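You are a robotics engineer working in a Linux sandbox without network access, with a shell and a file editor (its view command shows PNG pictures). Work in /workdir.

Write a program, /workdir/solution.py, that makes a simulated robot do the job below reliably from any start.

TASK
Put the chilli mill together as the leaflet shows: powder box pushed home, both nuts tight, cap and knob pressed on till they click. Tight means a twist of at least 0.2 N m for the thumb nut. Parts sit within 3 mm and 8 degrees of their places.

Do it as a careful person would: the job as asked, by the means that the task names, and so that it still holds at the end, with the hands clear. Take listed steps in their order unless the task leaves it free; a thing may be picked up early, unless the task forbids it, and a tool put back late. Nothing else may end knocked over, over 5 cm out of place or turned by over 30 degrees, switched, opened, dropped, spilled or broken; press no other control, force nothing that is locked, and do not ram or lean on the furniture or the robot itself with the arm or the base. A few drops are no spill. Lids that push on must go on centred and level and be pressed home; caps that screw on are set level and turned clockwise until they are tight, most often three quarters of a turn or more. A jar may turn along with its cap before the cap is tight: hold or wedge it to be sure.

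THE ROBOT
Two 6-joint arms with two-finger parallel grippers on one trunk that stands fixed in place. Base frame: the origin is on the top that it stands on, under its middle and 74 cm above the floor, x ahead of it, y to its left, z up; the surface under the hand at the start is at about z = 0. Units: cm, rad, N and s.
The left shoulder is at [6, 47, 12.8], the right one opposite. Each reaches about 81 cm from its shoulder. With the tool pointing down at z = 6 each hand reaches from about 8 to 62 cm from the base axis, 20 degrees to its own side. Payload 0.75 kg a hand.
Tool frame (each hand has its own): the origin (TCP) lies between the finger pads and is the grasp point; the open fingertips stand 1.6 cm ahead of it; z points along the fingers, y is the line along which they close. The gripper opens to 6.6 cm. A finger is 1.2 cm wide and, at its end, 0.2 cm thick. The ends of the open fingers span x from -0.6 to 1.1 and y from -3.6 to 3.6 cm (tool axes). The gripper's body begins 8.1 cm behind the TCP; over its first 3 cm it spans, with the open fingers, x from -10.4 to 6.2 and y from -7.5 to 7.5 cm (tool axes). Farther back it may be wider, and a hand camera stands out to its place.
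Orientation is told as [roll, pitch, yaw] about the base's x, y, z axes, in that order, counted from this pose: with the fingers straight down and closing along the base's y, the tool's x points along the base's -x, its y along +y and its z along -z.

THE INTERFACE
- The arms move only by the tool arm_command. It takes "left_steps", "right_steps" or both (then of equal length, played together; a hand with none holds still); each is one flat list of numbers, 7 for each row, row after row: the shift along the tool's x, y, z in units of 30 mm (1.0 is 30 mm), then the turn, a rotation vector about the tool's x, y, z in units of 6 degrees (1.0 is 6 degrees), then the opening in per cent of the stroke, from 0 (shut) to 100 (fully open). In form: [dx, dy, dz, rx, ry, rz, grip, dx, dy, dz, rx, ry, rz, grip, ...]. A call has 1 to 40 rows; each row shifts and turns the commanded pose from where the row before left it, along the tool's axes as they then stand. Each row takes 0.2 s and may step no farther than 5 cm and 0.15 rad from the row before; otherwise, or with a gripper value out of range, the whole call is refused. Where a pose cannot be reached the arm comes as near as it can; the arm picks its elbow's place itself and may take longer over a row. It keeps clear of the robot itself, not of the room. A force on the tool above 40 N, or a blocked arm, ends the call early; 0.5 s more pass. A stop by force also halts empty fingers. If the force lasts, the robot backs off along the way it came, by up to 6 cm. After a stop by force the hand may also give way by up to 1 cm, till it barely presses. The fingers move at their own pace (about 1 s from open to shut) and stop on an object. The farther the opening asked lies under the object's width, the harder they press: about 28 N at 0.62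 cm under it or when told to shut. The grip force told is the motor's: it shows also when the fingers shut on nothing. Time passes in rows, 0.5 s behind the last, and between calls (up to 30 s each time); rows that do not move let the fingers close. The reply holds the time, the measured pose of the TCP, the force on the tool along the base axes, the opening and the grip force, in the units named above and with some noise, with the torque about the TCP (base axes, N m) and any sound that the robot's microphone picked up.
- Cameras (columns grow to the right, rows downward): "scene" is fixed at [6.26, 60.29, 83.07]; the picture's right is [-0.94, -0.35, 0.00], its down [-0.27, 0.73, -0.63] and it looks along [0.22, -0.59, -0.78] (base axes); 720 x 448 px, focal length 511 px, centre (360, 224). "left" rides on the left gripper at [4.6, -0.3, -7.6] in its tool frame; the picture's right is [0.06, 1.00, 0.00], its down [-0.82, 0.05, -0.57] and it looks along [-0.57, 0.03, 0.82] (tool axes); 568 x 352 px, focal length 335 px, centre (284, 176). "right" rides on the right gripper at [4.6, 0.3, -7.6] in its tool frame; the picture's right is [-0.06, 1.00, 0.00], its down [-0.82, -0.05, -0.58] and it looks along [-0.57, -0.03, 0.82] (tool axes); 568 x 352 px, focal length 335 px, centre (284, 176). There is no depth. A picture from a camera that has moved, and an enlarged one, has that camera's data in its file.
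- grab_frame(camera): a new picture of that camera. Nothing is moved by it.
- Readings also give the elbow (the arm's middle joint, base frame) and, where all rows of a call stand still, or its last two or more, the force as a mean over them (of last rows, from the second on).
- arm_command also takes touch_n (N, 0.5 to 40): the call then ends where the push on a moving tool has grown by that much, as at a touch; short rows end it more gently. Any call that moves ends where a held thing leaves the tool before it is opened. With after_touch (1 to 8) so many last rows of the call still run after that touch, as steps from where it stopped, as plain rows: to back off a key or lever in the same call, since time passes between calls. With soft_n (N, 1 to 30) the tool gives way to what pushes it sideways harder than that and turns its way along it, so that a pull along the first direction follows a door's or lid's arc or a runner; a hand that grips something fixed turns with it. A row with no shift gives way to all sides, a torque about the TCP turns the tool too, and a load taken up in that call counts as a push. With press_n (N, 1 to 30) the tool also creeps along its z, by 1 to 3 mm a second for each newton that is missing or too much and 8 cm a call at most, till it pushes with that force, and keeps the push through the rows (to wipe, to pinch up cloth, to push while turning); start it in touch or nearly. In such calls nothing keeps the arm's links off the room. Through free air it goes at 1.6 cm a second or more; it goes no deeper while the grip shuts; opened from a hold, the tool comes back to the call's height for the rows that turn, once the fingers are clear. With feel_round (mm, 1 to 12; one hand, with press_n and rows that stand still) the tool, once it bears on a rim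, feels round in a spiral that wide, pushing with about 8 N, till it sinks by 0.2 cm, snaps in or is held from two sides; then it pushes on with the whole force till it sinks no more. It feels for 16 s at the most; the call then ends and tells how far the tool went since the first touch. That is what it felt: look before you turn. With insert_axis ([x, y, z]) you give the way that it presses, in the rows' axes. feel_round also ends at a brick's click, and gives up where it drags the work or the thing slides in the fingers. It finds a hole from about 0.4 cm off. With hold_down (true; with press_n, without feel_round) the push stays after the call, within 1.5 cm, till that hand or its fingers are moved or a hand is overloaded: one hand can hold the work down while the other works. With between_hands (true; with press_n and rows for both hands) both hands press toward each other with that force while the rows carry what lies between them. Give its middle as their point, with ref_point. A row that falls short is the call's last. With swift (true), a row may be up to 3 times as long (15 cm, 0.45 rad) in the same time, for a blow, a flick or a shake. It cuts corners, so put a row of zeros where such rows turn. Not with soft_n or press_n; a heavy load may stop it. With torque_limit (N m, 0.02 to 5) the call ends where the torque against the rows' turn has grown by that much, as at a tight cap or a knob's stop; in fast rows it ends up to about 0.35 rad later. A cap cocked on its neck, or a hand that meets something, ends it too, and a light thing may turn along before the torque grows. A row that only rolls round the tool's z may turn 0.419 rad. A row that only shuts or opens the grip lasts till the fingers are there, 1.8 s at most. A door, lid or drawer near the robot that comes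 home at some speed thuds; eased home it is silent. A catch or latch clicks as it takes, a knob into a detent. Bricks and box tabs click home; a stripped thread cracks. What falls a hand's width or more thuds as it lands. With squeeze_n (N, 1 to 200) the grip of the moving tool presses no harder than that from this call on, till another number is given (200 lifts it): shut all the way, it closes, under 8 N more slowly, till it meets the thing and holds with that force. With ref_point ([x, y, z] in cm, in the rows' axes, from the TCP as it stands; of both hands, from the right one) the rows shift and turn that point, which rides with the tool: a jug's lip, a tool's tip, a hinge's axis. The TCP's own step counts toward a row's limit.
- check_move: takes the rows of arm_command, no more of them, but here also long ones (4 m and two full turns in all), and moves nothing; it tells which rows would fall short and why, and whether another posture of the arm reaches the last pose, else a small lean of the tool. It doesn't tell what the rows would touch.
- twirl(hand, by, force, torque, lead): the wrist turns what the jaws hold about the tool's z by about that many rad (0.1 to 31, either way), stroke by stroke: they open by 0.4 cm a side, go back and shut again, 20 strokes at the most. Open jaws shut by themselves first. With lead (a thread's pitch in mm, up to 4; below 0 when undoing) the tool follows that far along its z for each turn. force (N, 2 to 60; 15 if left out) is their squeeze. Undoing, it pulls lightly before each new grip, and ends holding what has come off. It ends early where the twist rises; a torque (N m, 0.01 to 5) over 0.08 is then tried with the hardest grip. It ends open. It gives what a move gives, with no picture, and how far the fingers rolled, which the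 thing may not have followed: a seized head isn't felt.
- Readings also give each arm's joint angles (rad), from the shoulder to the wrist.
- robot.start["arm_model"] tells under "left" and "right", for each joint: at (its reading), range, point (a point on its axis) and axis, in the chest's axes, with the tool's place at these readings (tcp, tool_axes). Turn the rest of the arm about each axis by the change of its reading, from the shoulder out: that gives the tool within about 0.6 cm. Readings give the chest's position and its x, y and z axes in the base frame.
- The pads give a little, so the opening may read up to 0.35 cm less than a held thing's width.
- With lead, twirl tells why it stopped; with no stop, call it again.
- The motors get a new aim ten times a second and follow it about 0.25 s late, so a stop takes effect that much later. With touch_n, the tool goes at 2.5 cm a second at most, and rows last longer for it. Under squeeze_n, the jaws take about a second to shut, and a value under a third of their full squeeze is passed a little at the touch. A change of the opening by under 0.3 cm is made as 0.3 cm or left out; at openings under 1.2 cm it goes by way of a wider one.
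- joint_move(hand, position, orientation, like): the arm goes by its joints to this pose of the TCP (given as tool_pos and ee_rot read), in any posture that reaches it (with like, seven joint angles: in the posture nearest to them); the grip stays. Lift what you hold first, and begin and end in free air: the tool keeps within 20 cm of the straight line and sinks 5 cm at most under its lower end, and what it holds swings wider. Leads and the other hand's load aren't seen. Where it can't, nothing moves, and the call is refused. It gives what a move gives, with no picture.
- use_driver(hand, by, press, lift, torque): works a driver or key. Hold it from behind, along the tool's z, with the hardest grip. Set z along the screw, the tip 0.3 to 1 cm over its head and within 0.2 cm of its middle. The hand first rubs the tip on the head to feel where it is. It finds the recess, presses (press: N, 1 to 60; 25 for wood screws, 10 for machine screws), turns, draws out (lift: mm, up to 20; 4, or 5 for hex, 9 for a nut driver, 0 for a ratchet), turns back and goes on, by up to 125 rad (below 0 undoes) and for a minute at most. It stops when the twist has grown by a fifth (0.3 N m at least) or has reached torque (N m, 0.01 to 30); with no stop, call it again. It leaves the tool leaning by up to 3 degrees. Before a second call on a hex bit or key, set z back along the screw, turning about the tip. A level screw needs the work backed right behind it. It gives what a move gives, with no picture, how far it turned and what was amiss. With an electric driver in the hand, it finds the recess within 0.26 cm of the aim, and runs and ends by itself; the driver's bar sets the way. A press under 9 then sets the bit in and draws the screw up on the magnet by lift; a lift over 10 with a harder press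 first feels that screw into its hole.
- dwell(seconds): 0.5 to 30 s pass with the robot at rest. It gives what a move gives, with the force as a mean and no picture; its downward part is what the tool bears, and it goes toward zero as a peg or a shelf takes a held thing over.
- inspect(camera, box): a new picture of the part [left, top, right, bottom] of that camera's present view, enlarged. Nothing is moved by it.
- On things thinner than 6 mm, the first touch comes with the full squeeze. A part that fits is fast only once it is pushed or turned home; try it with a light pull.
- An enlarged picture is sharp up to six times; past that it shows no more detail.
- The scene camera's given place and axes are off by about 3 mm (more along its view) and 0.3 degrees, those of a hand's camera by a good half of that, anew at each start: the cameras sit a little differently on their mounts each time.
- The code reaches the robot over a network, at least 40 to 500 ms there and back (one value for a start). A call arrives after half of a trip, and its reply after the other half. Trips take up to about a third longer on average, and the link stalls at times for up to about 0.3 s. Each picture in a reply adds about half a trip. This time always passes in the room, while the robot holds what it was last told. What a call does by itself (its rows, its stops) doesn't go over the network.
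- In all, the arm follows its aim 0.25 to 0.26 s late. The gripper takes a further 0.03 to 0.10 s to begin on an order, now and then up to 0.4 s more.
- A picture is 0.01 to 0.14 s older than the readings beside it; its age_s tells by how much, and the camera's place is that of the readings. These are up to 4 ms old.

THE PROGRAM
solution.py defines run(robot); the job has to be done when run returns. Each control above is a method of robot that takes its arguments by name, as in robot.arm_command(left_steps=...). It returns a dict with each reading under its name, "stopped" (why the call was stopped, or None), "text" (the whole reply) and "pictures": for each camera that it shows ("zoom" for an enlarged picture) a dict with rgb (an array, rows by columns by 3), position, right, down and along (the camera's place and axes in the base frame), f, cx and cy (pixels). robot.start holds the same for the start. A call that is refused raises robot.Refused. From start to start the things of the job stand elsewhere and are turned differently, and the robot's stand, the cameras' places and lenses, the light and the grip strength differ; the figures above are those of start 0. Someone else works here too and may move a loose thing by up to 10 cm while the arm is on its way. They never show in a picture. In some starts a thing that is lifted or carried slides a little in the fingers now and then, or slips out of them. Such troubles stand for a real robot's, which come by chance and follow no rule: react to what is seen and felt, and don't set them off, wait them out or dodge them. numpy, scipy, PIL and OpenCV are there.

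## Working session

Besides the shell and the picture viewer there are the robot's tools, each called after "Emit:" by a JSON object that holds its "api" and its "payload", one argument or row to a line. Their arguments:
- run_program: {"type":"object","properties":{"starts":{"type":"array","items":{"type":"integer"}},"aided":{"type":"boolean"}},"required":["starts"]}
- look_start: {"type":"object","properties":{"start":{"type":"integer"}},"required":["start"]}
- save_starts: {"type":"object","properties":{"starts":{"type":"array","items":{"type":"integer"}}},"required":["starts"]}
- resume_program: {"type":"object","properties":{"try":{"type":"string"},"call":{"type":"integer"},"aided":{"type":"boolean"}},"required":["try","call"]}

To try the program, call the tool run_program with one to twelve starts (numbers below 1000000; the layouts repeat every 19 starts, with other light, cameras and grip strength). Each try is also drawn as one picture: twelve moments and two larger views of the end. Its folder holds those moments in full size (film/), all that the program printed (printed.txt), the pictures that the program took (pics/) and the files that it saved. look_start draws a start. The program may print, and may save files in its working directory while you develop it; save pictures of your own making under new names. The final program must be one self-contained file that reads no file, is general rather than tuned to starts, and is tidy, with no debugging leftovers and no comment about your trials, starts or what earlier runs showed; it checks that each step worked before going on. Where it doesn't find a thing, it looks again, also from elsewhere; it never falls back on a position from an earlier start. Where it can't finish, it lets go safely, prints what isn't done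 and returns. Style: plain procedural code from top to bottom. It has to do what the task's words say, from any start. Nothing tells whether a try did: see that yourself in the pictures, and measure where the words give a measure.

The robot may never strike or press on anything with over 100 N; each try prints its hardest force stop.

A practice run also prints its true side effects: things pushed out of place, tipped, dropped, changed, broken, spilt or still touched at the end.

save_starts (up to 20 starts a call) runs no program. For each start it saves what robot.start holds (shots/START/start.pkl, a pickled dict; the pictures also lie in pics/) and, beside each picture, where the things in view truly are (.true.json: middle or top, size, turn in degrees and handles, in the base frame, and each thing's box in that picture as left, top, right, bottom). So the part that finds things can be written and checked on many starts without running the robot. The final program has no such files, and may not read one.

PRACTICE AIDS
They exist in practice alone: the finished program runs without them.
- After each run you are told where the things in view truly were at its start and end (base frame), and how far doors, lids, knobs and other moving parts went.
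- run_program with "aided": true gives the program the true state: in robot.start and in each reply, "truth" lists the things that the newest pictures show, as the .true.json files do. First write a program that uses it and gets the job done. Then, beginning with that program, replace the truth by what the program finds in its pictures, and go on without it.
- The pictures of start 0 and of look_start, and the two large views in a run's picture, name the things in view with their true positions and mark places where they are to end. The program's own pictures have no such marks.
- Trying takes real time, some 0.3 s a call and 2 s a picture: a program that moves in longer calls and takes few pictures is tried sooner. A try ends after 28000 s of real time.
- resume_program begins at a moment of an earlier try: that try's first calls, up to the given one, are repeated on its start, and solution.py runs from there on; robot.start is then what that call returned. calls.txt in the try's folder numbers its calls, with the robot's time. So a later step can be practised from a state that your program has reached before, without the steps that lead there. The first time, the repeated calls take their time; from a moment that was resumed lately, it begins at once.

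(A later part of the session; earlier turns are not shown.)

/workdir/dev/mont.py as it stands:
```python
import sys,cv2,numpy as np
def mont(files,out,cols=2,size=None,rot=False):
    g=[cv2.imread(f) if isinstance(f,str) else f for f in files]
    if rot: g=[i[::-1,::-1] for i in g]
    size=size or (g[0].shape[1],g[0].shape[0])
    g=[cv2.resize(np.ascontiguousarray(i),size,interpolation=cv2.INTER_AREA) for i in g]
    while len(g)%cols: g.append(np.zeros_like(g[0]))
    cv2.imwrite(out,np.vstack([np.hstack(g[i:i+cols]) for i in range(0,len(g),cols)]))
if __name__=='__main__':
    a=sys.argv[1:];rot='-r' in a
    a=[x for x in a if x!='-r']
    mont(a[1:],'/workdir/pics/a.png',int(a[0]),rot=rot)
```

```bash
cd /workdir && cat src/30_vision.py
```

```text
# ---------------------------------------------------------------- fitting shapes to pictures

def sharpness(rgb):
    """How steep the picture's boldest edges are, as a share of what a sharp camera shows."""
    grey = rgb.astype(np.float32).mean(2)
    fine, coarse = (np.hypot(cv2.Sobel(soft, -1, 1, 0), cv2.Sobel(soft, -1, 0, 1))
                    for soft in (cv2.GaussianBlur(grey, (0, 0), sigma) for sigma in (0.6, 2.0)))
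    bold = coarse >= np.percentile(coarse, 99)
    return np.clip(np.median(cv2.dilate(fine, np.ones((3, 3)))[bold] / (coarse[bold] + 1e-6)) / 2.55, 0.7, 1.0)


def make_view(picture, camera):
    """A picture prepared for fitting; `camera` is its true pose as far as it is known."""
    rgb = cv2.GaussianBlur(picture["rgb"].astype(np.float32), (0, 0), 0.8)
    log = np.log(rgb + 14.0)
    red, green, blue = log[..., 0], log[..., 1], log[..., 2]
    tones = np.dstack([(red + green + blue) / 3, 1.3 * (red - green), green - blue])
    grain = np.median(np.abs(tones[2:] - tones[:-2]).reshape(-1, 3), axis=0)
    return {"rgb": picture["rgb"], "tones": tones, "camera": camera, "f": picture["f"],
            "centre": np.array([picture["cx"], picture["cy"]]),
            "scale": (0.012 + 2.0 * grain).astype(np.float32), "sharpness": sharpness(picture["rgb"]),
            "covered": np.zeros(rgb.shape[:2], np.uint8), "maps": {}}


def project(view, points):
    seen = carry(inverse(view["camera"]), points)
    return view["centre"] + view["f"] * seen[..., :2] / np.maximum(seen[..., 2:], 0.5)


def rays(view, pixels):
    flat = (np.asarray(pixels, float) - view["centre"]) / view["f"]
    return unit(np.concatenate([flat, np.ones(flat.shape[:-1] + (1,))], -1) @ view["camera"][:3, :3].T)


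def on_level(view, pixels, height):
    eye, ray = view["camera"][:3, 3], rays(view, pixels)
    return eye + ray * (height - eye[2]) / np.minimum(ray[..., 2:], -0.02)


def sample(image, pixels):
    at = (pixels - 0.5).astype(np.float32)
    return cv2.remap(image, at[..., 0], at[..., 1], cv2.INTER_LINEAR, borderMode=cv2.BORDER_REPLICATE)


def in_sight(view, pixels, margin=3):
    height, width = view["covered"].shape
    inside = np.all((pixels > margin) & (pixels < [width - margin, height - margin]), axis=-1)
    at = np.clip(pixels, 0, [width - 1, height - 1]).astype(int)
    return inside & (view["covered"][at[..., 1], at[..., 0]] == 0)


def first_hit(solids, origin, directions):
    """For each ray from `origin`: how far it gets, and the index of the solid that stops it."""
    far = np.full(len(directions), np.inf)
    which = np.full(len(directions), -1)
    with np.errstate(all="ignore"):
        for index, solid in enumerate(solids):
            eye, ways = carry(inverse(solid["place"]), origin), directions @ solid["place"][:3, :3]
            if "corners" in solid:
                a, b = (solid["corners"][0] - eye) / ways, (solid["corners"][1] - eye) / ways
                enter, leave = np.minimum(a, b).max(1), np.maximum(a, b).min(1)
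                reach = np.where((leave > enter) & (enter > 0), enter, np.inf)
            elif len(solid["profile"]) > 1:
                (r0, z0), (r1, z1) = solid["profile"][:-1].T[:, :, None], solid["profile"][1:].T[:, :, None]
                t = (z0 - eye[2]) / ways[:, 2]
                radius = np.hypot(eye[0] + t * ways[:, 0], eye[1] + t * ways[:, 1])
                flat = (z0 == z1) & (t > 0) & (radius > np.minimum(r0, r1)) & (radius < np.maximum(r0, r1))
                reach = np.where(flat, t, np.inf).min(0)
                slope = (r1 - r0) / (z1 - z0)
                here, growth = r0 + slope * (eye[2] - z0), slope * ways[:, 2]
                a = ways[:, 0] ** 2 + ways[:, 1] ** 2 - growth ** 2
                b = ways[:, :2] @ eye[:2] - here * growth
                root = np.sqrt(b * b - a * (eye[:2] @ eye[:2] - here ** 2))
                for t in ((-b - root) / a, (-b + root) / a):
                    z = eye[2] + t * ways[:, 2]
                    wall = (t > 0) & (z > np.minimum(z0, z1)) & (z < np.maximum(z0, z1))
                    reach = np.minimum(reach, np.where(wall, t, np.inf).min(0))
            else:
                continue
            which = np.where(reach < far, index, which)
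            far = np.minimum(far, reach)
    return far, which


def edges_of(solid, eye, step):
    """Points on a solid's sharp edges and on its outline as seen from `eye`, with their tangents."""
    points, tangents = [np.zeros((0, 3))], [np.zeros((0, 3))]
    eye = carry(inverse(solid["place"]), eye)

    def line(a, b):
        count = max(1, int(round(np.linalg.norm(b - a) / step)))
        points.append(a + (np.arange(count)[:, None] + 0.5) / count * (b - a))
        tangents.append(np.tile(unit(b - a), (count, 1)))

    if "corners" in solid:
        corners = solid["corners"]
        for axis in range(3):
            for u, v in ((0, 0), (0, 1), (1, 0), (1, 1)):
                pick = np.roll([0, u, v], axis)
                a = corners[pick, [0, 1, 2]]
                b = a.copy()
                b[axis] = corners[1, axis]
                if solid["foot"] or axis == 2 or pick[2] == 1:
                    line(a, b)
    else:
        for radius, z in solid["profile"][solid["rims"]]:
            angles = np.linspace(0, 2 * np.pi, max(12, int(2 * np.pi * radius / step)), endpoint=False)
            out = np.stack([np.cos(angles), np.sin(angles), 0 * angles], 1)
            points.append(radius * out + z * UP)
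            tangents.append(np.cross(UP, out))
        distance, bearing = np.hypot(eye[0], eye[1]) + 1e-9, np.arctan2(eye[1], eye[0])
        curve = solid.get("curve", solid["profile"])
        low, high = curve[:-1], curve[1:]
        rise = np.maximum(high[:, 1] - low[:, 1], 1e-9)
        cosine = (low[:, 0] + (high[:, 0] - low[:, 0]) / rise * (eye[2] - low[:, 1])) / distance
        shown = (rise > 1e-6) & (np.abs(cosine) < 1)
        for side in (-1, 1):
            angles = bearing + side * np.arccos(cosine[shown])
            out = np.stack([np.cos(angles), np.sin(angles), 0 * angles], 1)
            ends = [end[shown, :1] * out + end[shown, 1:] * UP for end in (low, high)]
            if "curve" in solid:
                way = np.cumsum(np.linalg.norm(np.diff(ends[0], axis=0, prepend=ends[0][:1]), axis=1))
                spaced = np.unique(way // step, return_index=True)[1]
                points.append(ends[0][spaced])
                tangents.append(unit(np.cross(np.cross(np.cross(UP, out), ends[1] - ends[0]), ends[0] - eye))[spaced])
            else:
                for a, b in zip(*ends):
                    line(a, b)
    return carry(solid["place"], np.vstack(points)), np.vstack(tangents) @ solid["place"][:3, :3].T


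def surface(shape, pose):
    return carry(pose, np.vstack([edges_of(solid, eye, 0.6)[0] for solid in shape for eye in ((90, 0, 0), (0, 90, 0))]))


def visible_edges(view, shape, pose, others=(), gap=6.0, framed=True):
    """The shape's edge points that the view should show, some `gap` pixels apart."""
    eye = view["camera"][:3, 3]
    near = carry(inverse(pose), eye)
    points, tangents, weights = [], [], []
    for solid in shape:
        if solid["weight"] > 0:
            p, t = edges_of(solid, near, gap * np.linalg.norm(near - carry(solid["place"], solid["middle"])) / view["f"])
            points.append(p)
            tangents.append(t)
            weights.append(np.full(len(p), solid["weight"]))
    points, tangents, weights = carry(pose, np.vstack(points)), np.vstack(tangents) @ pose[:3, :3].T, np.concatenate(weights)
    pixels = project(view, points)
    along = project(view, points + 0.01 * tangents) - pixels
    distance = np.linalg.norm(points - eye, axis=1)
    weights = weights * np.clip(np.linalg.norm(along, axis=1) * distance / (0.01 * view["f"]), 0, 1)
    keep = (in_sight(view, pixels) | (not framed)) & ((points - eye) @ view["camera"][:3, 2] > 2.0)
    points, pixels, distance, weights = points[keep], pixels[keep], distance[keep], weights[keep]
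    normals = unit(along[keep])[:, ::-1] * [1, -1]
    sides = [rays(view, pixels + side * normals) for side in (-1.2, 1.2)]
    far, which = zip(*[first_hit(shape, near, way @ pose[:3, :3]) for way in sides])
    keep = np.maximum(*far) > distance - 0.15 - 5 * distance / view["f"]
    for other, place in others:
        for way in sides:
            keep &= first_hit(other, carry(inverse(place), eye), way @ place[:3, :3])[0] > distance - 0.3
    tints = np.array([solid["tint"] for solid in shape] + [STEEL], float)
    contrast = tints[which[1]] - tints[which[0]]
    weights = weights * np.where((which[0] == which[1]) & np.isclose(far[0], far[1], atol=0.5), 0.6, 1.0)
    return {"points": points[keep], "pixels": pixels[keep], "normals": normals[keep],
            "weights": weights[keep], "contrast": contrast[keep]}


def pixel_motion(view, points, origin):
    """How each point's pixel moves with a twist about `origin`."""
    axes = view["camera"][:3, :3]
    seen = (points - view["camera"][:3, 3]) @ axes
    flat, scale = seen[:, :2] / seen[:, 2:], view["f"] / seen[:, 2]
    by_shift = (axes.T[None, :2] - flat[:, :, None] * axes[:, 2]) * scale[:, None, None]
    return np.concatenate([by_shift, np.cross((points - origin)[:, None], by_shift)], 2)


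def edge_maps(view, blur):
    """Edge strength for eight directions, and each tone's slope, both widened by `blur` pixels."""
    if blur not in view["maps"]:
        shrink = max(1, blur // 2)
        tones = view["tones"] / view["scale"]
        tones = cv2.resize(tones, None, fx=1 / min(shrink, 2), fy=1 / min(shrink, 2), interpolation=cv2.INTER_AREA)
        gx, gy = cv2.Sobel(tones, -1, 1, 0, scale=0.25), cv2.Sobel(tones, -1, 0, 1, scale=0.25)
        xx, xy, yy = (gx * gx).sum(2), (gx * gy).sum(2), (gy * gy).sum(2)
        free = cv2.resize(view["covered"], xx.shape[::-1], interpolation=cv2.INTER_NEAREST) == 0
        size = (view["covered"].shape[1] // shrink, view["covered"].shape[0] // shrink)
        strength = []
        for angle in np.arange(8) * np.pi / 8:
            c, s = float(np.cos(angle)), float(np.sin(angle))
            power = np.maximum((c * c - 3 * s * s) * xx + 8 * c * s * xy + (s * s - 3 * c * c) * yy, 0)
            layer = cv2.resize(free * power / (power + 6), size, interpolation=cv2.INTER_AREA)
            layer = cv2.GaussianBlur(layer, (0, 0), 0.6 * blur / shrink)
            strength.append((layer - cv2.GaussianBlur(layer, (0, 0), 2.5 * blur / shrink + 2)) * (0.8 + 0.4 * blur))
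        soft = cv2.GaussianBlur(cv2.resize(view["tones"], size, interpolation=cv2.INTER_AREA), (0, 0), 0.7 * blur / shrink)
        slopes = [cv2.Sobel(soft, -1, dx, 1 - dx, scale=0.3 * blur / shrink) for dx in (1, 0)]
        view["maps"][blur] = (np.array(strength), slopes, shrink)
    return view["maps"][blur]


def match(view, edges, pixels, blur):
    """How well the edges fit the picture if they lie at `pixels` (one row per trial)."""
    strength, slopes, shrink = edge_maps(view, blur)
    column = np.clip((pixels[..., 0] / shrink).astype(int), 0, strength.shape[2] - 1)
    row = np.clip((pixels[..., 1] / shrink).astype(int), 0, strength.shape[1] - 1)
    normals = edges["normals"]
    direction = np.round(np.arctan2(normals[:, 1], normals[:, 0]) * 8 / np.pi).astype(int) % 8
    score = np.minimum(strength[direction, row, column], 1.0)
    for tone in range(3):
        told = np.flatnonzero(edges["contrast"][:, tone])
        at = row[:, told], column[:, told], tone
        step = slopes[0][at] * normals[told, 0] + slopes[1][at] * normals[told, 1]
        score[:, told] += np.clip(step / edges["contrast"][told, tone], -0.5, 1.0)
    return np.where(in_sight(view, pixels), score, 0.15) @ edges["weights"] / (edges["weights"].sum() + 1e-9)


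def search(views, shape, pose, doubt, others):
    """The best pose within the doubt, by drawing ever narrower clouds of trials."""
    random = np.random.default_rng(0)
    guess, cloud, precision = pose, doubt, np.linalg.inv(doubt)
    for stage in range(9):
        if stage % 3 == 0:
            shown = [(view, visible_edges(view, shape, pose, others(view), gap=9.0)) for view in views]
            shown = [(view, {key: value[::len(value) // 220 + 1] for key, value in edges.items()}, pose)
                     for view, edges in shown if len(edges["points"]) >= 8]
        twists = random.normal(size=(2500 if stage == 0 else 700, 6)) @ np.linalg.cholesky(cloud).T * 1.2
        away = twists + twist_between(guess, pose)
        score, widest = -0.006 * np.einsum("ni,ij,nj->n", away, precision, away), 0.0
        for view, edges, then in shown:
            points = carry(pose @ inverse(then), edges["points"])
            motion = pixel_motion(view, points, pose[:3, 3])
            sway = np.sqrt(np.einsum("nij,jk,nik->", motion, cloud, motion) / len(motion))
            moved = pose[:3, 3] + twists[:, None, :3] + (points - pose[:3, 3]) @ turn(twists[:, 3:]).transpose(0, 2, 1)
            score += match(view, edges, project(view, moved), 8 if sway > 22 else 4 if sway > 7 else 2) / len(shown)
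            widest = max(widest, sway)
        if widest < 1.2:
            break
        best = twists[np.argsort(-score)[:20]]
        share = np.linspace(2, 0.2, 20)[:, None] / 22
        mean = (share * best).sum(0)
        cloud = 0.9 * (best - mean).T @ (share * (best - mean)) + 0.08 * cloud
        pose = twisted(pose, mean)
    return pose


def snap(view, edges, reach):
    """For each edge point: how far along its normal the picture's edge lies, and how clear it is."""
    offsets = np.arange(-reach - 1.5, reach + 1.6, 0.5)
    normals = edges["normals"]
    lines = edges["pixels"][:, None] + offsets[:, None] * normals[:, None]
    across = normals[:, None, ::-1] * [1, -1]
    profile = sum(sample(view["tones"], lines + side * across) for side in (-2.0, 0.0, 2.0)) / 3
    step = (profile[:, 4:] - profile[:, :-4]) / view["scale"]
    size = np.linalg.norm(step, axis=2)
    offsets = offsets[2:-2]
    agrees = np.einsum("nkt,nt->nk", step, unit(edges["contrast"])) / (size + 1e-6)
    clear = size ** 2 / (size ** 2 + 5.0) * np.where(agrees < -0.3, 0.3, 1.0)
    peak = (size[:, 1:-1] >= size[:, 2:]) & (size[:, 1:-1] > size[:, :-2])
    merit = peak * (clear * (1 + 0.1 * np.log1p(size)) * np.exp(-0.8 * (offsets / reach) ** 2))[:, 1:-1]
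    each, best = np.arange(len(size)), merit.argmax(1) + 1
    a, b, c = size[each, best - 1], size[each, best], size[each, best + 1]
    return offsets[best] + 0.25 * (a - c) / np.minimum(a - 2 * b + c, -1e-6), clear[each, best] * (merit.max(1) > 0)


def fit(views, shape, guess, doubt, others=lambda view: ()):
    """Fit a shape's pose to the edges in the views; tells the pose, its doubt and the share of edges found."""
    pose = search(views, shape, guess, doubt, others)
    precision = np.linalg.inv(doubt)
    for reach in (5, 4, 3, 2, 2):
        rows, misses, clear, weights = [], [], [], []
        for view in views:
            edges = visible_edges(view, shape, pose, others(view))
            if len(edges["points"]):
                miss, seen = snap(view, edges, reach)
                rows.append(np.einsum("ni,nij->nj", edges["normals"], pixel_motion(view, edges["points"], pose[:3, 3])))
                misses.append(miss)
                clear.append(seen / view["sharpness"])
                weights.append(edges["weights"])
        if sum(len(miss) for miss in misses) < 8:
            return {"pose": guess, "doubt": doubt, "share": 0.0, "count": 0}
        rows, misses, clear, weights = (np.concatenate(each) for each in (rows, misses, clear, weights))
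        twist = np.zeros(6)
        for _ in range(4):
            trust = weights * clear / (1 + ((misses - rows @ twist) / (0.3 * reach)) ** 2) ** 2
            normal = rows.T @ (trust[:, None] * rows) + precision
            twist = np.linalg.solve(normal, rows.T @ (trust * misses) - precision @ twist_between(guess, pose))
        pose = twisted(pose, twist)
    found = weights * clear * (np.abs(misses - rows @ twist) < 1.0)
    return {"pose": pose, "doubt": np.linalg.inv(normal), "share": found.sum() / weights.sum(), "count": found.sum()}


def painted(view, paint):
    """The pixels whose tones, counted from the tray's, lie within the paint's bounds."""
    tones = view["tones"] - view["white"]
    return np.all((tones > paint[0]) & (tones < paint[1]), axis=2) & (view["covered"] == 0)


def scan(view, shape, paint, stance, yaws, allowed, count):
    """The likeliest poses of a shape, turned from its stance by one of the yaws, wherever it is allowed."""
    outline = carry(stance, np.vstack([edges_of(solid, 30 * np.ones(3), 0.5)[0] for solid in shape]))
    middle, size = (outline.min(0) + outline.max(0)) / 2, np.ptp(outline[:, :2], axis=0).min()
    across = size * view["f"] / (view["camera"][2, 3] - middle[2])
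    blur = 8 if across > 75 else 4 if across > 26 else 2
    height, width = view["covered"].shape
    pixels = np.mgrid[4:width:blur, 4:height:blur].reshape(2, -1).T
    share = cv2.blur(painted(view, paint).astype(np.float32), (int(across) + 1,) * 2)[pixels[:, 1], pixels[:, 0]]
    spots = on_level(view, pixels, middle[2])
    keep = allowed(spots) & (share > 0.3 * paint[2])
    spots, cells = spots[keep], (pixels[keep] // 120) @ [1, 10]
    trials = []
    for cell in np.unique(cells):
        here = spots[cells == cell]
        centre = np.median(here, axis=0)
        for yaw in yaws:
            pose = frame(centre, yaw=yaw) @ frame(-middle) @ stance
            edges = visible_edges(view, shape, pose, gap=blur + 2.0, framed=False)
            edges = {key: value[::len(edges["points"]) // 90 + 1] for key, value in edges.items()}
            score = match(view, edges, project(view, edges["points"] + (here - centre)[:, None]), blur)
            trials += [(score[at], here[at], yaw, shifted(pose, here[at] - centre)) for at in np.argsort(-score)[:30]]
    best = []
    for trial in sorted(trials, key=lambda trial: -trial[0]):
        if len(best) < count and all(np.linalg.norm(trial[1] - kept[1]) > size / 2 or abs(wrap(trial[2] - kept[2])) > 0.6
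                                     for kept in best):
            best.append(trial)
    return [trial[3] for trial in best]


def paint_share(view, shape, paint, pose):
    """How much of the shape's face in the view has its paint, as a share of what it should."""
    outline = visible_edges(view, shape, pose, framed=False)["pixels"]
    if not len(outline):
        return 0.0
    pixels = np.stack(np.meshgrid(*np.linspace(outline.min(0), outline.max(0), 32).T), -1).reshape(-1, 2)
    pixels = pixels[in_sight(view, pixels)]
    inside = first_hit(shape, carry(inverse(pose), view["camera"][:3, 3]), rays(view, pixels) @ pose[:3, :3])[1] >= 0
    column, row = pixels[inside].astype(int).T
    return min(1.0, (painted(view, paint)[row, column].sum() + 1) / (paint[2] * inside.sum() + 1))


def specks(view, allowed, count):
    """The places where something small and grey shows best: those whose edges, away from any colour, run all ways."""
    scale = view["f"] / np.linalg.norm(on_level(view, np.array(view["covered"].shape[::-1]) / 2, 1.2) - view["camera"][:3, 3])
    tones = cv2.GaussianBlur(view["tones"] - view["white"].astype(np.float32), (0, 0), 0.12 * scale)
    coloured = (tones[..., 1] > 0.13) | (tones[..., 2] > 0.2) | (view["covered"] > 0)
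    grey = cv2.dilate(coloured.astype(np.uint8), np.ones((5, 5))) == 0
    slopes = np.array([cv2.Sobel(tones[..., 0], -1, dx, 1 - dx, scale=scale / 8) * grey for dx in (1, 0)])
    gx, gy = slopes / np.sqrt((slopes ** 2).sum(0) + 0.15 ** 2)
    xx, xy, yy = (cv2.GaussianBlur(product, (0, 0), 0.6 * scale) for product in (gx * gx, gx * gy, gy * gy))
    pixels = np.argwhere(view["covered"] == 0)[:, ::-1]
    spots = on_level(view, pixels, 1.2)
    merit = ((xx + yy) / 2 - np.hypot((xx - yy) / 2, xy))[view["covered"] == 0] * allowed(spots) * in_sight(view, pixels, 8)
    places = []
    while len(places) < count and merit.max() > 0.03:
        places.append(spots[merit.argmax()])
        merit *= np.linalg.norm(spots - places[-1], axis=1) > 2.2
    return places


def likeness(view, shape, pose, others=()):
    edges = visible_edges(view, shape, pose, others, gap=3.0, framed=False)
    return match(view, edges, edges["pixels"][None], 2)[0] if len(edges["points"]) else 0.0
```

```bash
cd /workdir && cat src/75_fitting.py src/90_run.py; sed -n 1,130p src/80_steps.py
```

```text
# ---------------------------------------------------------------- bringing a held part to its seat

def watch_mill(hand, point):
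    """Set this hand's camera on a point of the mill, from its own side, while the other hand works there."""
    make_room(other(hand))
    yaw = yaw_of(mill_place()) + SIDE[hand] * np.pi / 2
    leans = (0.3, 0.4, 0.5) if point[2] < 8 else (0.6, 0.5, 0.7, 0.4)
    if not any(watch(hand, carry(mill_place(), point), yaw + swing, 31, leans) for swing in (0, 0.3, -0.3)):
        raise Trouble("the %s hand cannot watch the mill" % hand)
    set_mill_place(mill_place(), 0.5, 0.03)
    if sight_mill(look(hand)) is None:
        raise Trouble("the mill is not to be seen")
    state["watcher"] = (hand, point)


def anchor(view):
    """Set the view's camera so that it shows the mill just where that is taken to be, if it shows enough of it."""
    found = fit_mill(view, mill_place())
    if found["share"] < 0.4 or found["count"] < 25:
        return False
    view["camera"] = mill_place() @ inverse(found["pose"]) @ view["camera"]
    return True


def both_views(hand):
    """An enlarged view from the other hand, which watches, and this hand's own: those that show the mill."""
    watched = look(other(hand), carry(mill_place(), state["watcher"][1]), 1.8)
    sight_mill(watched, learning=False)
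    return [view for view in (watched, look(hand)) if anchor(view)]


def measure(views, name, guess, doubt):
    mill = (built(name), mill_place())
    return fit(views, SHAPES[kind_of(name)], guess, doubt, lambda view: in_the_way(view, name) + [mill])


def grip_doubt(hand, slip):
    """The doubt of the held part's pose: a little all round, and `slip` in the plane of the finger pads.

    The box's droop is left out: it shows badly from behind, and the mill's ledge takes it up."""
    rocking = 0 if state["arms"][hand]["held"]["name"] == "box" else slip / 8
    motion = lever(held_pose(hand)[:3, 3] - tool(hand)[:3, 3]) @ np.kron(np.eye(2), tool(hand)[:3, :3])
    return spread(0.12, 0.006) + motion @ spread((slip, 0, slip), (rocking, slip / 4, slip / 12)) @ motion.T


def gauge(hand):
    """Measure how the held part lies toward the mill; tells whether it was seen in the hand."""
    held, views = state["arms"][hand]["held"], both_views(hand)
    firm, slipped = (measure(views, held["name"], held_pose(hand), grip_doubt(hand, slip)) for slip in (0.04, 0.4))
    found = slipped if slipped["share"] > firm["share"] + 0.06 else firm
    seen = holds(hand, held["width"]) and found["count"] > 11 and found["share"] > (0.27 if found["count"] > 40 else 0.38)
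    if seen:
        held["pose"] = inverse(tool(hand)) @ found["pose"]
    return seen


def above(hand, seat, height):
    """The tool's pose that holds the part that high over its seat."""
    return tool_for(hand, shifted(mill_place() @ seat, height * UP))


def height_over(hand, seat):
    return held_pose(hand)[2, 3] - seat[2, 3]


def bring(hand, name, seat):
    """Carry the held part in from the hand's own side, to hang over its seat."""
    hover = within_reach(hand, above(hand, seat, PARTS[kind_of(name)]["over"] + SAG))
    travel(hand, shifted(hover, -8 * SIDE[hand] * mill_place()[:3, 1]), hover[2, 3])
    slide(hand, hover, step=2.0)
    view = look(hand)
    found = fit_mill(view, mill_place())
    if found["share"] > 0.55 and found["count"] > 25:
        learn(view, found)


def foot(hand):
    return state["arms"][hand]["held"]["pose"][:3, 3]


def sink(hand, seat, height, step, within, give):
    """Creep down till the held part is that high over its seat, keeping its foot over the seat."""
    count = max(1, int(np.ceil((height_over(hand, seat) - height) / step)))
    creep(hand, above(hand, seat, height), foot(hand), gaps=step * np.arange(count)[::-1], within=within, give=give)


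def enter(hand, seat, mouth, wide, swing):
    """Lower the held part into a fit that begins `mouth` over its seat.

    On the rim it is rubbed round lightly, in circles of up to `wide`, and turned to and fro by up to `swing`."""
    sink(hand, seat, mouth + 0.15, 0.35, 0.1 if wide >= 0.25 else 0.3, 0.04)
    nudge(hand, [above(hand, seat, mouth - depth) for depth in (0.1, 0.4)], foot(hand), give=0.03, rest=1)
    rounds = 3 if swing else 1
    for share in (0.0, 0.3, 0.55, 0.8, 1.0):
        height = height_over(hand, seat)
        if height < mouth - 0.22:
            return True
        ring = [shifted(seat, share * wide * heading(rounds * angle)) @ frame(yaw=share * swing * np.sin(angle))
                for angle in np.linspace(0, 2 * np.pi, 12 * rounds + 2 if share else 0)]
        poses = [above(hand, place, height - (0.1 if share else 0.25)) for place in ring + [seat]]
        nudge(hand, poses, foot(hand), RUBBING if share else FINE, 0.06, rest=1)
    return height_over(hand, seat) < mouth - 0.22


def lower(hand, seat, height):
    """Go straight down from where the fit has taken the part, till it is that high over its seat."""
    goal = shifted(tool(hand), (height - height_over(hand, seat)) * UP)
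    nudge(hand, line(tool(hand), goal, 0.4), foot(hand))
    nudge(hand, [goal], foot(hand), give=0.03, rest=1)


def place_of(hand, name, seat):
    """The pose in the mill's frame of a part that lies at or near its seat, or None if it isn't seen there."""
    views = both_views(hand)
    close, askew = (measure(views, name, mill_place() @ seat, doubt)
                    for doubt in (spread(0.2, 0.025), spread((0.25, 0.25, 0.6), (0.13, 0.13, 0.1))))
    found = askew if askew["share"] > close["share"] + 0.1 else close
    return inverse(mill_place()) @ found["pose"] if found["share"] > 0.42 else None


def seated(hand, name, seat, proud=0.0):
    """Look, twice if need be, whether the part lies at its seat or up to `proud` over it; if so, note where it is.

    The knob's seat leans with the crank, and is known less well than the others."""
    seat, slack = (state["fitted"]["crank"] @ frame((PIN_X, 0, 0.7)), 1.5) if name == "knob" else (seat, 1.0)
    seat = shifted(seat, proud / 2 * UP)
    for _ in range(2):
        pose = place_of(hand, name, seat)
        if pose is not None:
            miss = inverse(seat) @ pose
            aside, height = np.linalg.norm(miss[:2, 3]), abs(miss[2, 3]) - proud / 2
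            if aside < 0.27 * slack and height < 0.35 * slack and tilt_of(miss) < 0.1 * slack:
                state["fitted"][name] = pose
                return True
    return False


# ---------------------------------------------------------------- the whole job

# The parts in the leaflet's order, each with its step and the point of the mill that the other hand watches meanwhile.
STEPS = [
    ("box", fit_box, (0, -6, 6)),
    ("spindle", fit_loose, (0, 0, 11)),
    ("ring", fit_loose, (0, 0, 11)),
    ("hopper", fit_loose, (0, 0, 11)),
    ("bar", fit_loose, (0, 0, 15)),
    ("first nut", fit_nut, (0, 0, 15)),
    ("second nut", fit_nut, (0, 0, 15)),
    ("spacer", fit_loose, (0, 0, 15)),
    ("crank", fit_crank, (0, 0, 17)),
    ("cap", fit_cap, (0, 0, 17)),
    ("knob", fit_knob, (0, 0, 17)),
]


def put_back(hand):
    """Lay what the hand holds back where it was taken from."""
    held = state["arms"][hand]["held"]
    if held and holds(hand, held["width"]):
        if np.linalg.norm(held_pose(hand)[:2, 3] - mill_place()[:2, 3]) < 9:
            lift_off(hand, SEATS[held["name"]][2, 3] + PARTS[kind_of(held["name"])].get("over", 0) + SAG)
        travel(hand, tool_for(hand, shifted(held["from"], 2.5 * UP)), max(tool(hand)[2, 3], 10), step=2.5)
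        creep(hand, tool_for(hand, held["from"]), foot(hand), gaps=(1.8, 1.0, 0.4, 0.0), patience=0.7)
    if held:
        leave(hand, held["name"])


def do_step(name, step, point):
    hand = PARTS[kind_of(name)]["hand"]
    for tries_left in (3, 2, 1, 0):
        try:
            if "spindle" not in state["fitted"]:
                place_mill()
            if state["watcher"] != (other(hand), point):
                watch_mill(other(hand), point)
            return step(hand, name)
        except Trouble:
            state["upset"].add(kind_of(name))
            put_back(hand)
            if not tries_left or name in state["fitted"]:
                raise


def run(robot):
    set_up(robot)
    to_do = list(STEPS)
    try:
        survey()
        while to_do:
            do_step(*to_do[0])
            to_do.pop(0)
        print("The mill is put together.")
    except (Trouble, robot.Refused) as trouble:
        print("Stopped: %s. Not done: %s." % (trouble, ", ".join(step[0] for step in to_do)))
    for hand in HANDS:
        try:
            put_back(hand)
            make_room(hand)
        except (Trouble, robot.Refused) as trouble:
            print("The %s hand is not clear: %s." % (hand, trouble))
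# ---------------------------------------------------------------- the steps of the leaflet

# For each part that goes on from above: the height over its seat at which it is first measured, the fits that it
# passes on its way down (height, width of the search, turn of the search), and the height at which it is let go.
WAYS_DOWN = {
    "spindle": (4.2, [(1.6, 0.25, 0)], -0.1),
    "ring": (3.5, [(0.8, 0.25, 0)], 0.1),
    "hopper": (4.5, [(1.3, 0.25, 0)], -0.05),
    "bar": (6.7, [(5.75, 0.25, 0), (4.35, 0.15, 0), (2.75, 0.15, 0)], -0.05),
    "nut": (2.8, [(1.15, 0.25, 0)], 0.35),
    "spacer": (6.0, [(5.05, 0.25, 0), (3.65, 0.15, 0), (2.05, 0.15, 0)], 0.0),
    "crank": (4.0, [(3.0, 0.25, 0), (1.6, 0.15, 0.8)], 0.0),
    "cap": (2.5, [(1.45, 0.25, 0)], 0.45),
    "knob": (4.0, [(2.0, 0.25, 0)], 0.55),
}
STUDS = 1.85                                # how high the studs stand over the posts
ROLL_END = 2.7                              # how far the last joint turns either way in a stroke
NUT_GAP = 3.5                               # at this opening the fingers clear both the nut and the spindle
TIGHT = 0.22                                # N m as read: what the task asks, and the wrist's own friction
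BOX_CORNER = np.array([3.6, 5.8, 0.0])      # the corner of the box that goes in first


def onto_studs(hand, seat):
    """Lower the bar along the spindle till both studs are in its holes; one that misses tips the bar in the fingers."""
    for wide in (0.0, 0.14, 0.28):
        sink(hand, seat, STUDS + 0.15, 0.35, 0.3, 0.04)
        spiral = [above(hand, shifted(seat, wide * share * heading(13 * share)) @ frame(yaw=wide / 8 * np.sin(19 * share)),
                        STUDS + 0.1 - 0.65 * share) for share in np.linspace(0, 1, 30 if wide else 3)]
        nudge(hand, spiral, foot(hand), RUBBING if wide else FINE, 0.05, rest=1)
        if gauge(hand) and height_over(hand, seat) + POST_X * abs(held_pose(hand)[2, 0]) < STUDS - 0.12:
            return True
        slide(hand, above(hand, seat, STUDS + 0.9), 0.5)
        gauge(hand)
    return False


def go_down(hand, name, seat):
    """Measure the held part over its seat and lower it through its fits; tells whether it went through them all."""
    near, fits, rest = WAYS_DOWN[kind_of(name)]
    if abs(height_over(hand, seat) - near) > 0.6:
        slide(hand, above(hand, seat, near), 1.5)
    insist(gauge(hand) or gauge(hand), "the %s is not seen in the hand" % name)
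    sink(hand, seat, fits[0][0] + 0.7, 0.5, 0.3, 0.015)
    insist(gauge(hand) or gauge(hand), "the %s is not seen in the hand" % name)
    if not all(enter(hand, seat, mouth, wide, swing) for mouth, wide, swing in fits):
        return False
    if name == "bar" and not onto_studs(hand, seat):
        return False
    lower(hand, seat, rest)
    return True


def lift_off(hand, height):
    """Draw the held part straight up till its foot is that high over the table."""
    relax(hand)
    draw(hand, max(height - held_pose(hand)[2, 3], 0.3) * UP, 0.8)


def lies_home(hand, name, seat):
    """Whether the lowered part, still in the fingers, is down and level."""
    gauge(hand)
    return height_over(hand, seat) < WAYS_DOWN[kind_of(name)][2] + 0.55 and tilt_of(held_pose(hand)) < 0.1


def put_on(hand, name, seat):
    """Lower the part that hangs over the mill into its place, with a new start if it catches while it is held.

    The later starts are aimed a little aside, as the part may be measured wrongly in the same way each time."""
    for aside in ((0, 0), (0, 0), (0, 0.12), (0, -0.12), (0.12, 0), (-0.12, 0)):
        aim = shifted(seat, (*aside, 0))
        home = go_down(hand, name, aim) and (kind_of(name) == "nut" or lies_home(hand, name, aim))
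        if home or not holds(hand, state["arms"][hand]["held"]["width"]):
            return
        lift_off(hand, seat[2, 3] + WAYS_DOWN[kind_of(name)][0])
    raise Trouble("the %s does not go into its place" % name)


def leave(hand, name):
    return let_go(hand, PARTS[kind_of(name)]["width"] + (0.8 if name == "ring" else 1.3), -6.5 * tool(hand)[:3, 2])


def take_again(hand, held, grip):
    """Take hold of a part on the mill once more, with the tool at this pose."""
    slide(hand, within_reach(hand, along(grip, -2.5)), 1.5)
    creep(hand, grip, way=grip[:3, 2], gaps=(1.6, 0.8, 0.3, 0.0), within=0.1)
    set_fingers(hand, 0, squeeze_n=200)
    state["arms"][hand]["held"] = held
    insist(holds(hand, held["width"]), "the %s is not in its place" % held["name"])


def fit_loose(hand, name, proud=0.0):
    """Lay a part in its place, or up to `proud` over it; tells its seat and where the hand let go."""
    seat = take(hand, name)
    held = dict(state["arms"][hand]["held"])
    bring(hand, name, seat)
    for _ in range(3):
        put_on(hand, name, seat)
        release = leave(hand, name)
        if seated(hand, name, seat, proud):
            return seat, release
        pose = place_of(hand, name, shifted(seat, (proud / 2 + 0.5) * UP))
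        take_again(hand, dict(held), release if pose is None else mill_place() @ pose @ inverse(held["pose"]))
        lift_off(hand, seat[2, 3] + WAYS_DOWN[kind_of(name)][0])
    raise Trouble("the %s does not stay in its place" % name)


def box_at(hand, depth, height, aside=0.0, yaw=0.0):
    """The tool's pose that holds the box, nose down a little, with a far corner that deep in the mill and that far aside."""
    corner = frame((BOX_CORNER[0] + aside, FACE_Y + depth, 1.6 + height), turn(yaw * UP) @ turn([-0.03, 0, 0]))
    return tool_for(hand, mill_place() @ corner @ frame(-BOX_CORNER))


def start_box(hand):
    """Feed the held box into its opening, or draw it out again; tells whether it went in.

    It is set on the ledge askew, goes in with one corner, is laid against that side of the opening and is straightened."""
    slide(hand, box_at(hand, -2.4, 1.1, -0.45, 0.16), 1.0)
    insist(gauge(hand) or gauge(hand), "the box is not seen in the hand")
    corner = carry(state["arms"][hand]["held"]["pose"], BOX_CORNER)
    creep(hand, box_at(hand, -0.45, 1.1, -0.45, 0.16), corner, mill_place()[:3, 1], gaps=(1.1, 0.5, 0.0), within=0.12)
    for stop in ((-0.45, -0.25, -0.45, 0.16), (0.65, -0.25, -0.45, 0.16), (0.65, -0.25, 0.6, 0.16),
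                 (1.1, -0.2, 0.5, 0.08), (2.4, -0.15, 0.1, 0.0)):
        slide(hand, box_at(hand, *stop), 0.4)
    if gauge(hand) and carry(inverse(mill_place()) @ held_pose(hand), BOX_CORNER * (0, 1, 0))[1] > FACE_Y + 1.4:
        return True
    draw(hand, -5 * mill_place()[:3, 1] + 0.2 * UP, 0.8)
    return False


def push_box(hand):
```

```bash
cd /workdir && cat dev/hooks.py dev/src.py dev/ov.py; ls runs | tail -12
```

```text
# ================= development hooks =================
import pickle, time, traceback, os
np.set_printoptions(precision=2,suppress=True,linewidth=200)
LOG=open('log.txt','a'); _t0=time.time(); _n=[0]
def note(*a):
    print('%4d %5.0f'%(_n[0],state['reading']['clock'] if state else 0),*a,file=LOG,flush=True)
def show(T):
    if T is None: return 'None'
    if T[2,2]<0: return '<%.2f %.2f %.2f y%.1f t%.1f>'%(*T[:3,3],np.degrees(np.arctan2(-T[0,1],T[1,1])),np.degrees(tilt_of(T)))
    return '(%.2f %.2f %.2f y%.1f t%.1f)'%(*T[:3,3],np.degrees(yaw_of(T)),np.degrees(tilt_of(T)))
def overlay(view,items,gap=4):
    im=np.ascontiguousarray(view['rgb'][...,::-1]).copy()
    cs,_=cv2.findContours(view['covered'],cv2.RETR_LIST,cv2.CHAIN_APPROX_SIMPLE);cv2.drawContours(im,cs,-1,(255,100,0),1)
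    for i,(sh,T,oth) in enumerate(items):
        e=visible_edges(view,sh,T,oth,gap=gap)
        for a in e['pixels']: im[int(a[1]),int(a[0])]=[(0,255,0),(255,255,0),(255,0,255),(0,255,255)][i%4]
    return im
TRUTH={};NUTS=[]
NAMES={'mill':'chilli mill','box':'powder box','spindle':'burr spindle','ring':'ring burr','hopper':'brass hopper','bar':'red bridge bar','nut':'thumb nut','spacer':'white spacer','crank':'black crank','cap':'domed cap','knob':'wooden crank knob','stand':'burr spindle'}
class Spy:
    def __init__(s,r): s.r=r; s.start=r.start; s.Refused=r.Refused; s.keep(r.start)
    def keep(s,o):
        n=[t for t in o.get('truth',[]) if t['name']=='thumb nut']
        if n: NUTS[:]=n
        for t in o.get('truth',[]): TRUTH[t['name']]=dict(t,n=_n[0])
    def __getattr__(s,k):
        def f(**a):
            _n[0]+=1
            o=getattr(s.r,k)(**a); s.keep(o)
            ex=[l[:400].replace('the commanded pose','cp').replace('the force on the tool','force') for l in o['text'].split('\n') if l and not l.startswith(('clock','left_','right_','chest','taken','left joints','right joints','stops so far')) and 'times; it has' not in l]
            if (o['stopped'] or ex) and 'torque grew' not in str(ex): note('   !',k,{x:(np.round(y,2).tolist() if not isinstance(y,str) else y) for x,y in a.items() if 'steps' not in x},[e[:110] for e in ex],repr(o['stopped'])[:60])
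            return o
        return f
def truth(n):
    n=kind_of(n);t=TRUTH.get(NAMES.get(n,n))
    if n=='nut': return [(t['centre'],t['yaw'],t['tilt']) for t in NUTS]
    return t and (t['centre'],t['yaw'],t['tilt'],t['foot_top_z'],'@%d'%t['n'])
def rel(n):
    m=TRUTH.get('chilli mill');n=kind_of(n)
    ts=NUTS if n=='nut' else [TRUTH.get(NAMES[n])]
    if not m or not ts or not ts[0]: return ''
    M=inverse(frame(m['centre'][:2]+[0],yaw=np.radians(m['yaw'])))
    return 'REL '+' '.join('%s y%d t%d z%s'%(carry(M,t['centre'])[:2],wrap(t['yaw']-m['yaw'],360),t['tilt'],t['foot_top_z']) for t in ts)
_fit=fit;_hv=hand_view;LAST=[]
def flush(keep=0):
    while len(LAST)>keep:
        v=LAST.pop(0);cv2.imwrite('o%04d.jpg'%v['n'],overlay(dict(v,camera=np.eye(4)),v['items'][-4:]),[1,92])
def hand_view(h,p):
    flush(2);v=_hv(h,p);v['n']=_n[0];v['items']=[];LAST.append(v)
    pickle.dump(({k:v[k] for k in ('camera','tool','hand','white','covered')},{k:p[k] for k in ('rgb','f','cx','cy')},dict(TRUTH),state['arms'][h]['held'],dict(state['fitted']),mill_place(),state['arms'][h]['width']),open('v%04d.pkl'%_n[0],'wb'))
    return v
def fit(views,shape,guess,doubt,others=lambda v:()):
    f=_fit(views,shape,guess,doubt,others);f['moved']=twist_between(guess,f['pose'])
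    for v in views:
        C=inverse(v['camera']);v['last']=f
        v['items']=[i for i in v['items'] if i[0][0] is not shape[0]]+[(shape,C@f['pose'],[(s,C@T) for s,T in others(v)])]
    return f
_sm=sight_mill
def sight_mill(view,learning=True):
    p=_sm(view,learning);f=max(view['fits'],key=lambda f:f['share']);view['sur']=f['surprise']
    if len(view['fits'])>1: note('    fits',' '.join('%.2f/s%.1f'%(f['share'],f['surprise']) for f in view['fits']))
    if learning or view.get('sur',9)>2: note('  mill',view['hand'][0],'%.2f %d s%.1f'%(f['share'],f['count'],view.get('sur',0)),f['moved'][:3],show(p),TRUTH and truth('mill')[:2] if 'chilli mill' in TRUTH else '')
    return p
def save(tag):
    keep={k:v for k,v in state.items() if k not in('robot','reading')}
    pickle.dump((keep,_n[0],TRUTH),open('state_%s.pkl'%tag,'wb'));note('SAVED',tag)
def restore(robot,path):
    keep,n,T=pickle.load(open(path,'rb'));state.clear();state.update(keep,robot=robot);state.setdefault('clicks',0);state.setdefault('pops',0);state.setdefault('watcher',None);state.setdefault('touches',{});state.setdefault('upset',set());_n[0]=n;TRUTH.update(T);take_reading(robot.start)

def inm(T): return show(inverse(mill_place())@T) if T is not None else None
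_an=anchor
def anchor(view):
    c=view['camera'].copy();r=_an(view);f=view['last'];view['an']='%.2f/%d'%(f['share'],f['count']);return r
_me=measure;MEAS=[]
def measure(views,name,guess,doubt):
    f=_me(views,name,guess,doubt);MEAS.append('%.2f/%d %s'%(f['share'],f['count'],inm(f['pose'])));MEAS[:]=MEAS[-2:];f['views']=views;VIEWS[:]=views
    if not GAUGING[0]: note('  meas',name,inm(guess),'->',MEAS[-1],rel(name),' '.join(v['hand'][0]+v.get('an','') for v in views))
    return f
_ga=gauge;GAUGING=[0];VIEWS=[]
def gauge(h):
    b=inm(held_pose(h));n=state['arms'][h]['held']['name'];GAUGING[0]=1
    r=_ga(h);GAUGING[0]=0;note('  gauge',n,b,'->',*MEAS,rel(n),' '.join(v['hand'][0]+v.get('an','') for v in VIEWS));return r
def st(tag,h):
    note(tag,inm(held_pose(h)) if state['arms'][h]['held'] else inm(tool(h)),state['reading'].get(h+'_mean force',state['reading'][h+'_force']),state['arms'][h]['width'])
_fm=fit_mill
def fit_mill(view,guess,slack=0.):
    f=_fm(view,guess,slack);view.setdefault("fits",[]).append(f);view['sur']=f['surprise'];return f
_pl=play;TRACE=[0]
def play(h,path,*a,**k):
    q0=state['arms'][h]['joints'];r=_pl(h,path,*a,**k)
    if TRACE[0] and len(path):
        A=state['arms'][h];M=mill_place()[:3,:3];t=twist_between(forward(h,path[-1]+joint_offsets(h))[0],tool(h))
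        note('      .',inm(held_pose(h) if A['held'] else tool(h)),'e',t[:3]@M,'A' if np.all(k.get('allow',1)==1) else 'f','dq',((path[-1]-q0)*1000).round().astype(int)[1:5],'miss',((A['joints']-path[-1])*1000).round().astype(int)[1:5],'lag',(A['lag']*1000).round().astype(int)[1:3],r[h+'_force'][2])
    return r
_bg=best_grip
def best_grip(h,name,P,pts,failed):
    g,s,c=_bg(h,name,P,pts,failed)
    if failed!=(): note('  grip',name,show(P),truth(name),show(P@g),'cost %.1f crowd %.1f'%(c,crowding(P@g,PARTS[kind_of(name)]['width']+1.6,pts)))
    return g,s,c
_sa=seen_at
def seen_at(v,k,g,a,b,tilt=None):
    P=_sa(v,k,g,a,b,tilt);note('    seen',k,show(v['last']['pose']),'%.2f'%rating(v,k,v['last']),'' if P is not None else 'NOT THERE');return P
_gr=grasp
SHUT=[0,0]
def grasp(h,name,P,g,w):
    SHUT[:]=0,0;r=_gr(h,name,P,g,w);note('  grasp',name,w,r,'shut %.2f short %.2f'%tuple(SHUT));return r
_cr=creep
def creep(*a,**k):
    SHUT[1]=_cr(*a,**k);return SHUT[1]
_en=enter
def enter(h,seat,mouth,*a,**k):
    n=_n[0];r=_en(h,seat,mouth,*a,**k);st('  enter %.2f %s in %d calls'%(mouth,r,_n[0]-n),h)
    if not r:
        look(other(h),held_pose(h)[:3,3],4.0);note('   STUCK',rel(state['arms'][h]['held']['name']),rel('spindle'))
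    return r
_lo=lower
def lower(h,*a):
    _lo(h,*a);st('  lowered',h)
_ro=roll
def roll(h,a,o,**k):
    r=_ro(h,a,o,**k)
    if o==0: ROLLS.append('%.2f:%.2f%s'%(a,r[h+'_moment'][2],'S' if r['stopped'] else '')+('/%d'%r[h+'_finger_force'] if ROLLS and ROLLS[-1][:4]!='0.04' else '')+(' z%.1f'%tool(h)[2,3] if a>.1 else ''))
    return r
ROLLS=[];_sd=screw_down
def screw_down(h,name,seat):
    ROLLS.clear();r=_sd(h,name,seat);note('  screw','%.2f'%r,' '.join(ROLLS));return r
_os=onto_studs
def onto_studs(h,seat):
    r=_os(h,seat);st('  studs %s'%r,h);return r
_sq=squeeze_knob
def squeeze_knob(h,seat):
    TRACE[0]=1;r=_sq(h,seat);TRACE[0]=0;note('  squeeze',r,rel('cap'),rel('knob'));return r
_sf=set_fingers
def set_fingers(h,o,**k):
    if TRACE[0]: note('    fingers',state['arms'][h]['width'],state['reading'][h+'_finger_force'],state['reading'][h+'_force'])
    w=_sf(h,o,**k)
    if o==0: SHUT[0]=w
    return w
_ta=take_again
def take_again(*a):
    note('  AGAIN');return _ta(*a)
_lf=lift_off
def lift_off(*a):
    note('  LIFTOFF');return _lf(*a)
_sb=start_box
def start_box(h):
    r=_sb(h);note('  start_box',r);return r
_ds=do_step
def do_step(name,*a):
    try: _ds(name,*a)
    finally: note('==',name,rel(name)[:60] if 'nut' not in name else rel(name))
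    save(name.replace(' ','_'))
_pb=put_back
def put_back(h):
    if 'Trouble' in traceback.format_exc(): note('TROUBLE',traceback.format_exc().strip().split('\n')[-1])
    _pb(h)
def pose_txt(P): return 'None' if P is None else '(%.1f %.1f %.1f roll %.2f pitch %.2f xyaw %.0f)'%(*P[:3,3],np.arctan2(P[2,1],P[2,2]),np.arcsin(P[2,0]),np.degrees(np.arctan2(P[1,0],P[0,0])))
_ft=fit_thing;CAND=[]
def fit_thing(v,k,g,*a):
    f=_ft(v,k,g,*a);CAND.append((v,k,g,f));del CAND[:-20];return f
_sp=spot
def spot(v,k,*a,**kw):
    CAND.clear();P=_sp(v,k,*a,**kw)
    if kw.get('fallen'):
        b={}
        for _,_,g,f in CAND: r='%.1f'%np.arctan2(g[2,1],g[2,2]);b[r]=max(b.get(r,0),rating(v,k,f))
        note('  spot',k,pose_txt(P),' '.join('%s:%.2f'%x for x in b.items()),truth(k))
    return P
_lb=lay_better
def lay_better(h,name,view,P,pts,failed):
    note('  LAY',name,pose_txt(P),' '.join('%.1f'%(awkwardness(h,P@m[0],m[1],pts,failed)+m[3]) for m in moves_for(kind_of(name),P)))
    return _lb(h,name,view,P,pts,failed)
_run=run
def run(robot):
    try: _run(Spy(robot))
    except Exception: note(traceback.format_exc());print('CRASH')
    flush()
import glob,pickle,sys
for _f in sorted(glob.glob('/workdir/src/*.py')): exec(compile(open(_f).read(),_f,'exec'))
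np.set_printoptions(precision=2,suppress=True,linewidth=200)
np.seterr(all='ignore')
from mont import mont
def campose(p): return frame(p['position'],square_up(np.stack([p['right'],p['down'],p['along']],1)))
def overlay(view,items,k=1,gap=3):
    im=cv2.resize(np.ascontiguousarray(view['rgb'][...,::-1]),None,fx=k,fy=k,interpolation=cv2.INTER_CUBIC)
    cs,_=cv2.findContours(view['covered'],cv2.RETR_LIST,cv2.CHAIN_APPROX_SIMPLE);cv2.drawContours(im,[c*k for c in cs],-1,(255,100,0),1)
    for i,(sh,T) in enumerate(items):
        e=visible_edges(view,sh,T,[it for j,it in enumerate(items) if j!=i],gap=gap)
        for a in e['pixels']: im[int(a[1]*k),int(a[0]*k)]=[(0,255,0),(255,255,0),(255,0,255),(0,255,255)][i%4]
    return im
def lv(run,n):
    import glob
    d=sorted(glob.glob('/workdir/runs/%s*'%run),key=len)[0]
    k,p,T,held,fitted,M,w=pickle.load(open('%s/v%04d.pkl'%(d,n),'rb'))
    v=make_view(p,k['camera']);v.update(k,truth=T,held=held,fitted=fitted,mill=M,width=w);return v
def show(T):
    return '(%.2f %.2f %.2f y%.1f t%.1f)'%(*T[:3,3],np.degrees(yaw_of(T)),np.degrees(tilt_of(T)))
def refine(make,p0,vp,doubt,rounds=4,prior=.15):
    """fit shape parameters p (dict) over views [(view,pose,others)]"""
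    p=dict(p0);keys=list(p);vp=[list(x) for x in vp]
    for r in range(rounds):
        N=np.eye(len(keys))/prior**2;b=-N@np.array([p[k]-p0[k] for k in keys]);sh=make(p);shares=[]
        for x in vp:
            v,P=x[0],x[1];oth=x[2] if len(x)>2 else ()
            f=fit([v],sh,P,doubt,lambda v:oth);P=x[1]=f['pose'];shares.append(f['share'])
            e=visible_edges(v,sh,P,oth,gap=3);miss,cl=snap(v,e,5 if r<2 else 3)
            A=np.einsum('ni,nij->nj',e['normals'],pixel_motion(v,e['points'],P[:3,3]));B=[]
            near=carry(inverse(P),v['camera'][:3,3]);loc=carry(inverse(P),e['points'])
            from scipy.spatial import cKDTree
            def cloud(s): 
                q=[edges_of(so,near,.01) for so in s if so['weight']>0];return np.vstack([a for a,_ in q]),np.vstack([a for _,a in q])
            for k in keys:
                c,t=cloud(make({**p,k:p[k]+.02}));i=cKDTree(c).query(loc)[1];d=c[i]-loc;d-=t[i]*(d*t[i]).sum(1)[:,None]
                B.append(((project(v,carry(P,loc+d))-e['pixels'])*e['normals']).sum(1)/.02)
            B=np.array(B).T;w=e['weights']*cl/(1+(miss/(2.5 if r<2 else 1))**2)**2
            H=np.linalg.inv(A.T@(w[:,None]*A)+np.linalg.inv(doubt));AB=A.T@(w[:,None]*B)
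            N+=B.T@(w[:,None]*B)-AB.T@H@AB;b+=B.T@(w*miss)-AB.T@H@(A.T@(w*miss))
        d=np.linalg.solve(N,b)
        for k,x in zip(keys,d): p[k]+=x
    sd=np.sqrt(np.diag(np.linalg.inv(N)))
    print(' '.join('%s=%.3f(%.3f)'%(k,p[k],s) for k,s in zip(keys,sd)),np.array(shares))
    return p,vp
import sys,glob,os
from mont import mont
# ov.py [run] n1 n2 ... : montage of overlays
a=sys.argv[1:];d=sorted(glob.glob('/workdir/runs/*'))[-1]
if a and '_' in a[0]: d='/workdir/runs/'+a.pop(0)
fs=[d+'/o%04d.jpg'%int(x) for x in a] if a else sorted(glob.glob(d+'/o*.jpg'))[-9:]
print([os.path.basename(f) for f in fs]);mont(fs,'/workdir/pics/a.png',3 if len(fs)>4 else 2,rot=True)
066_start152
066_start159
067_start124
067_start128
067_start136
067_start140
067_start152
068_start117
068_start121
068_start128
068_start135
068_start140
```

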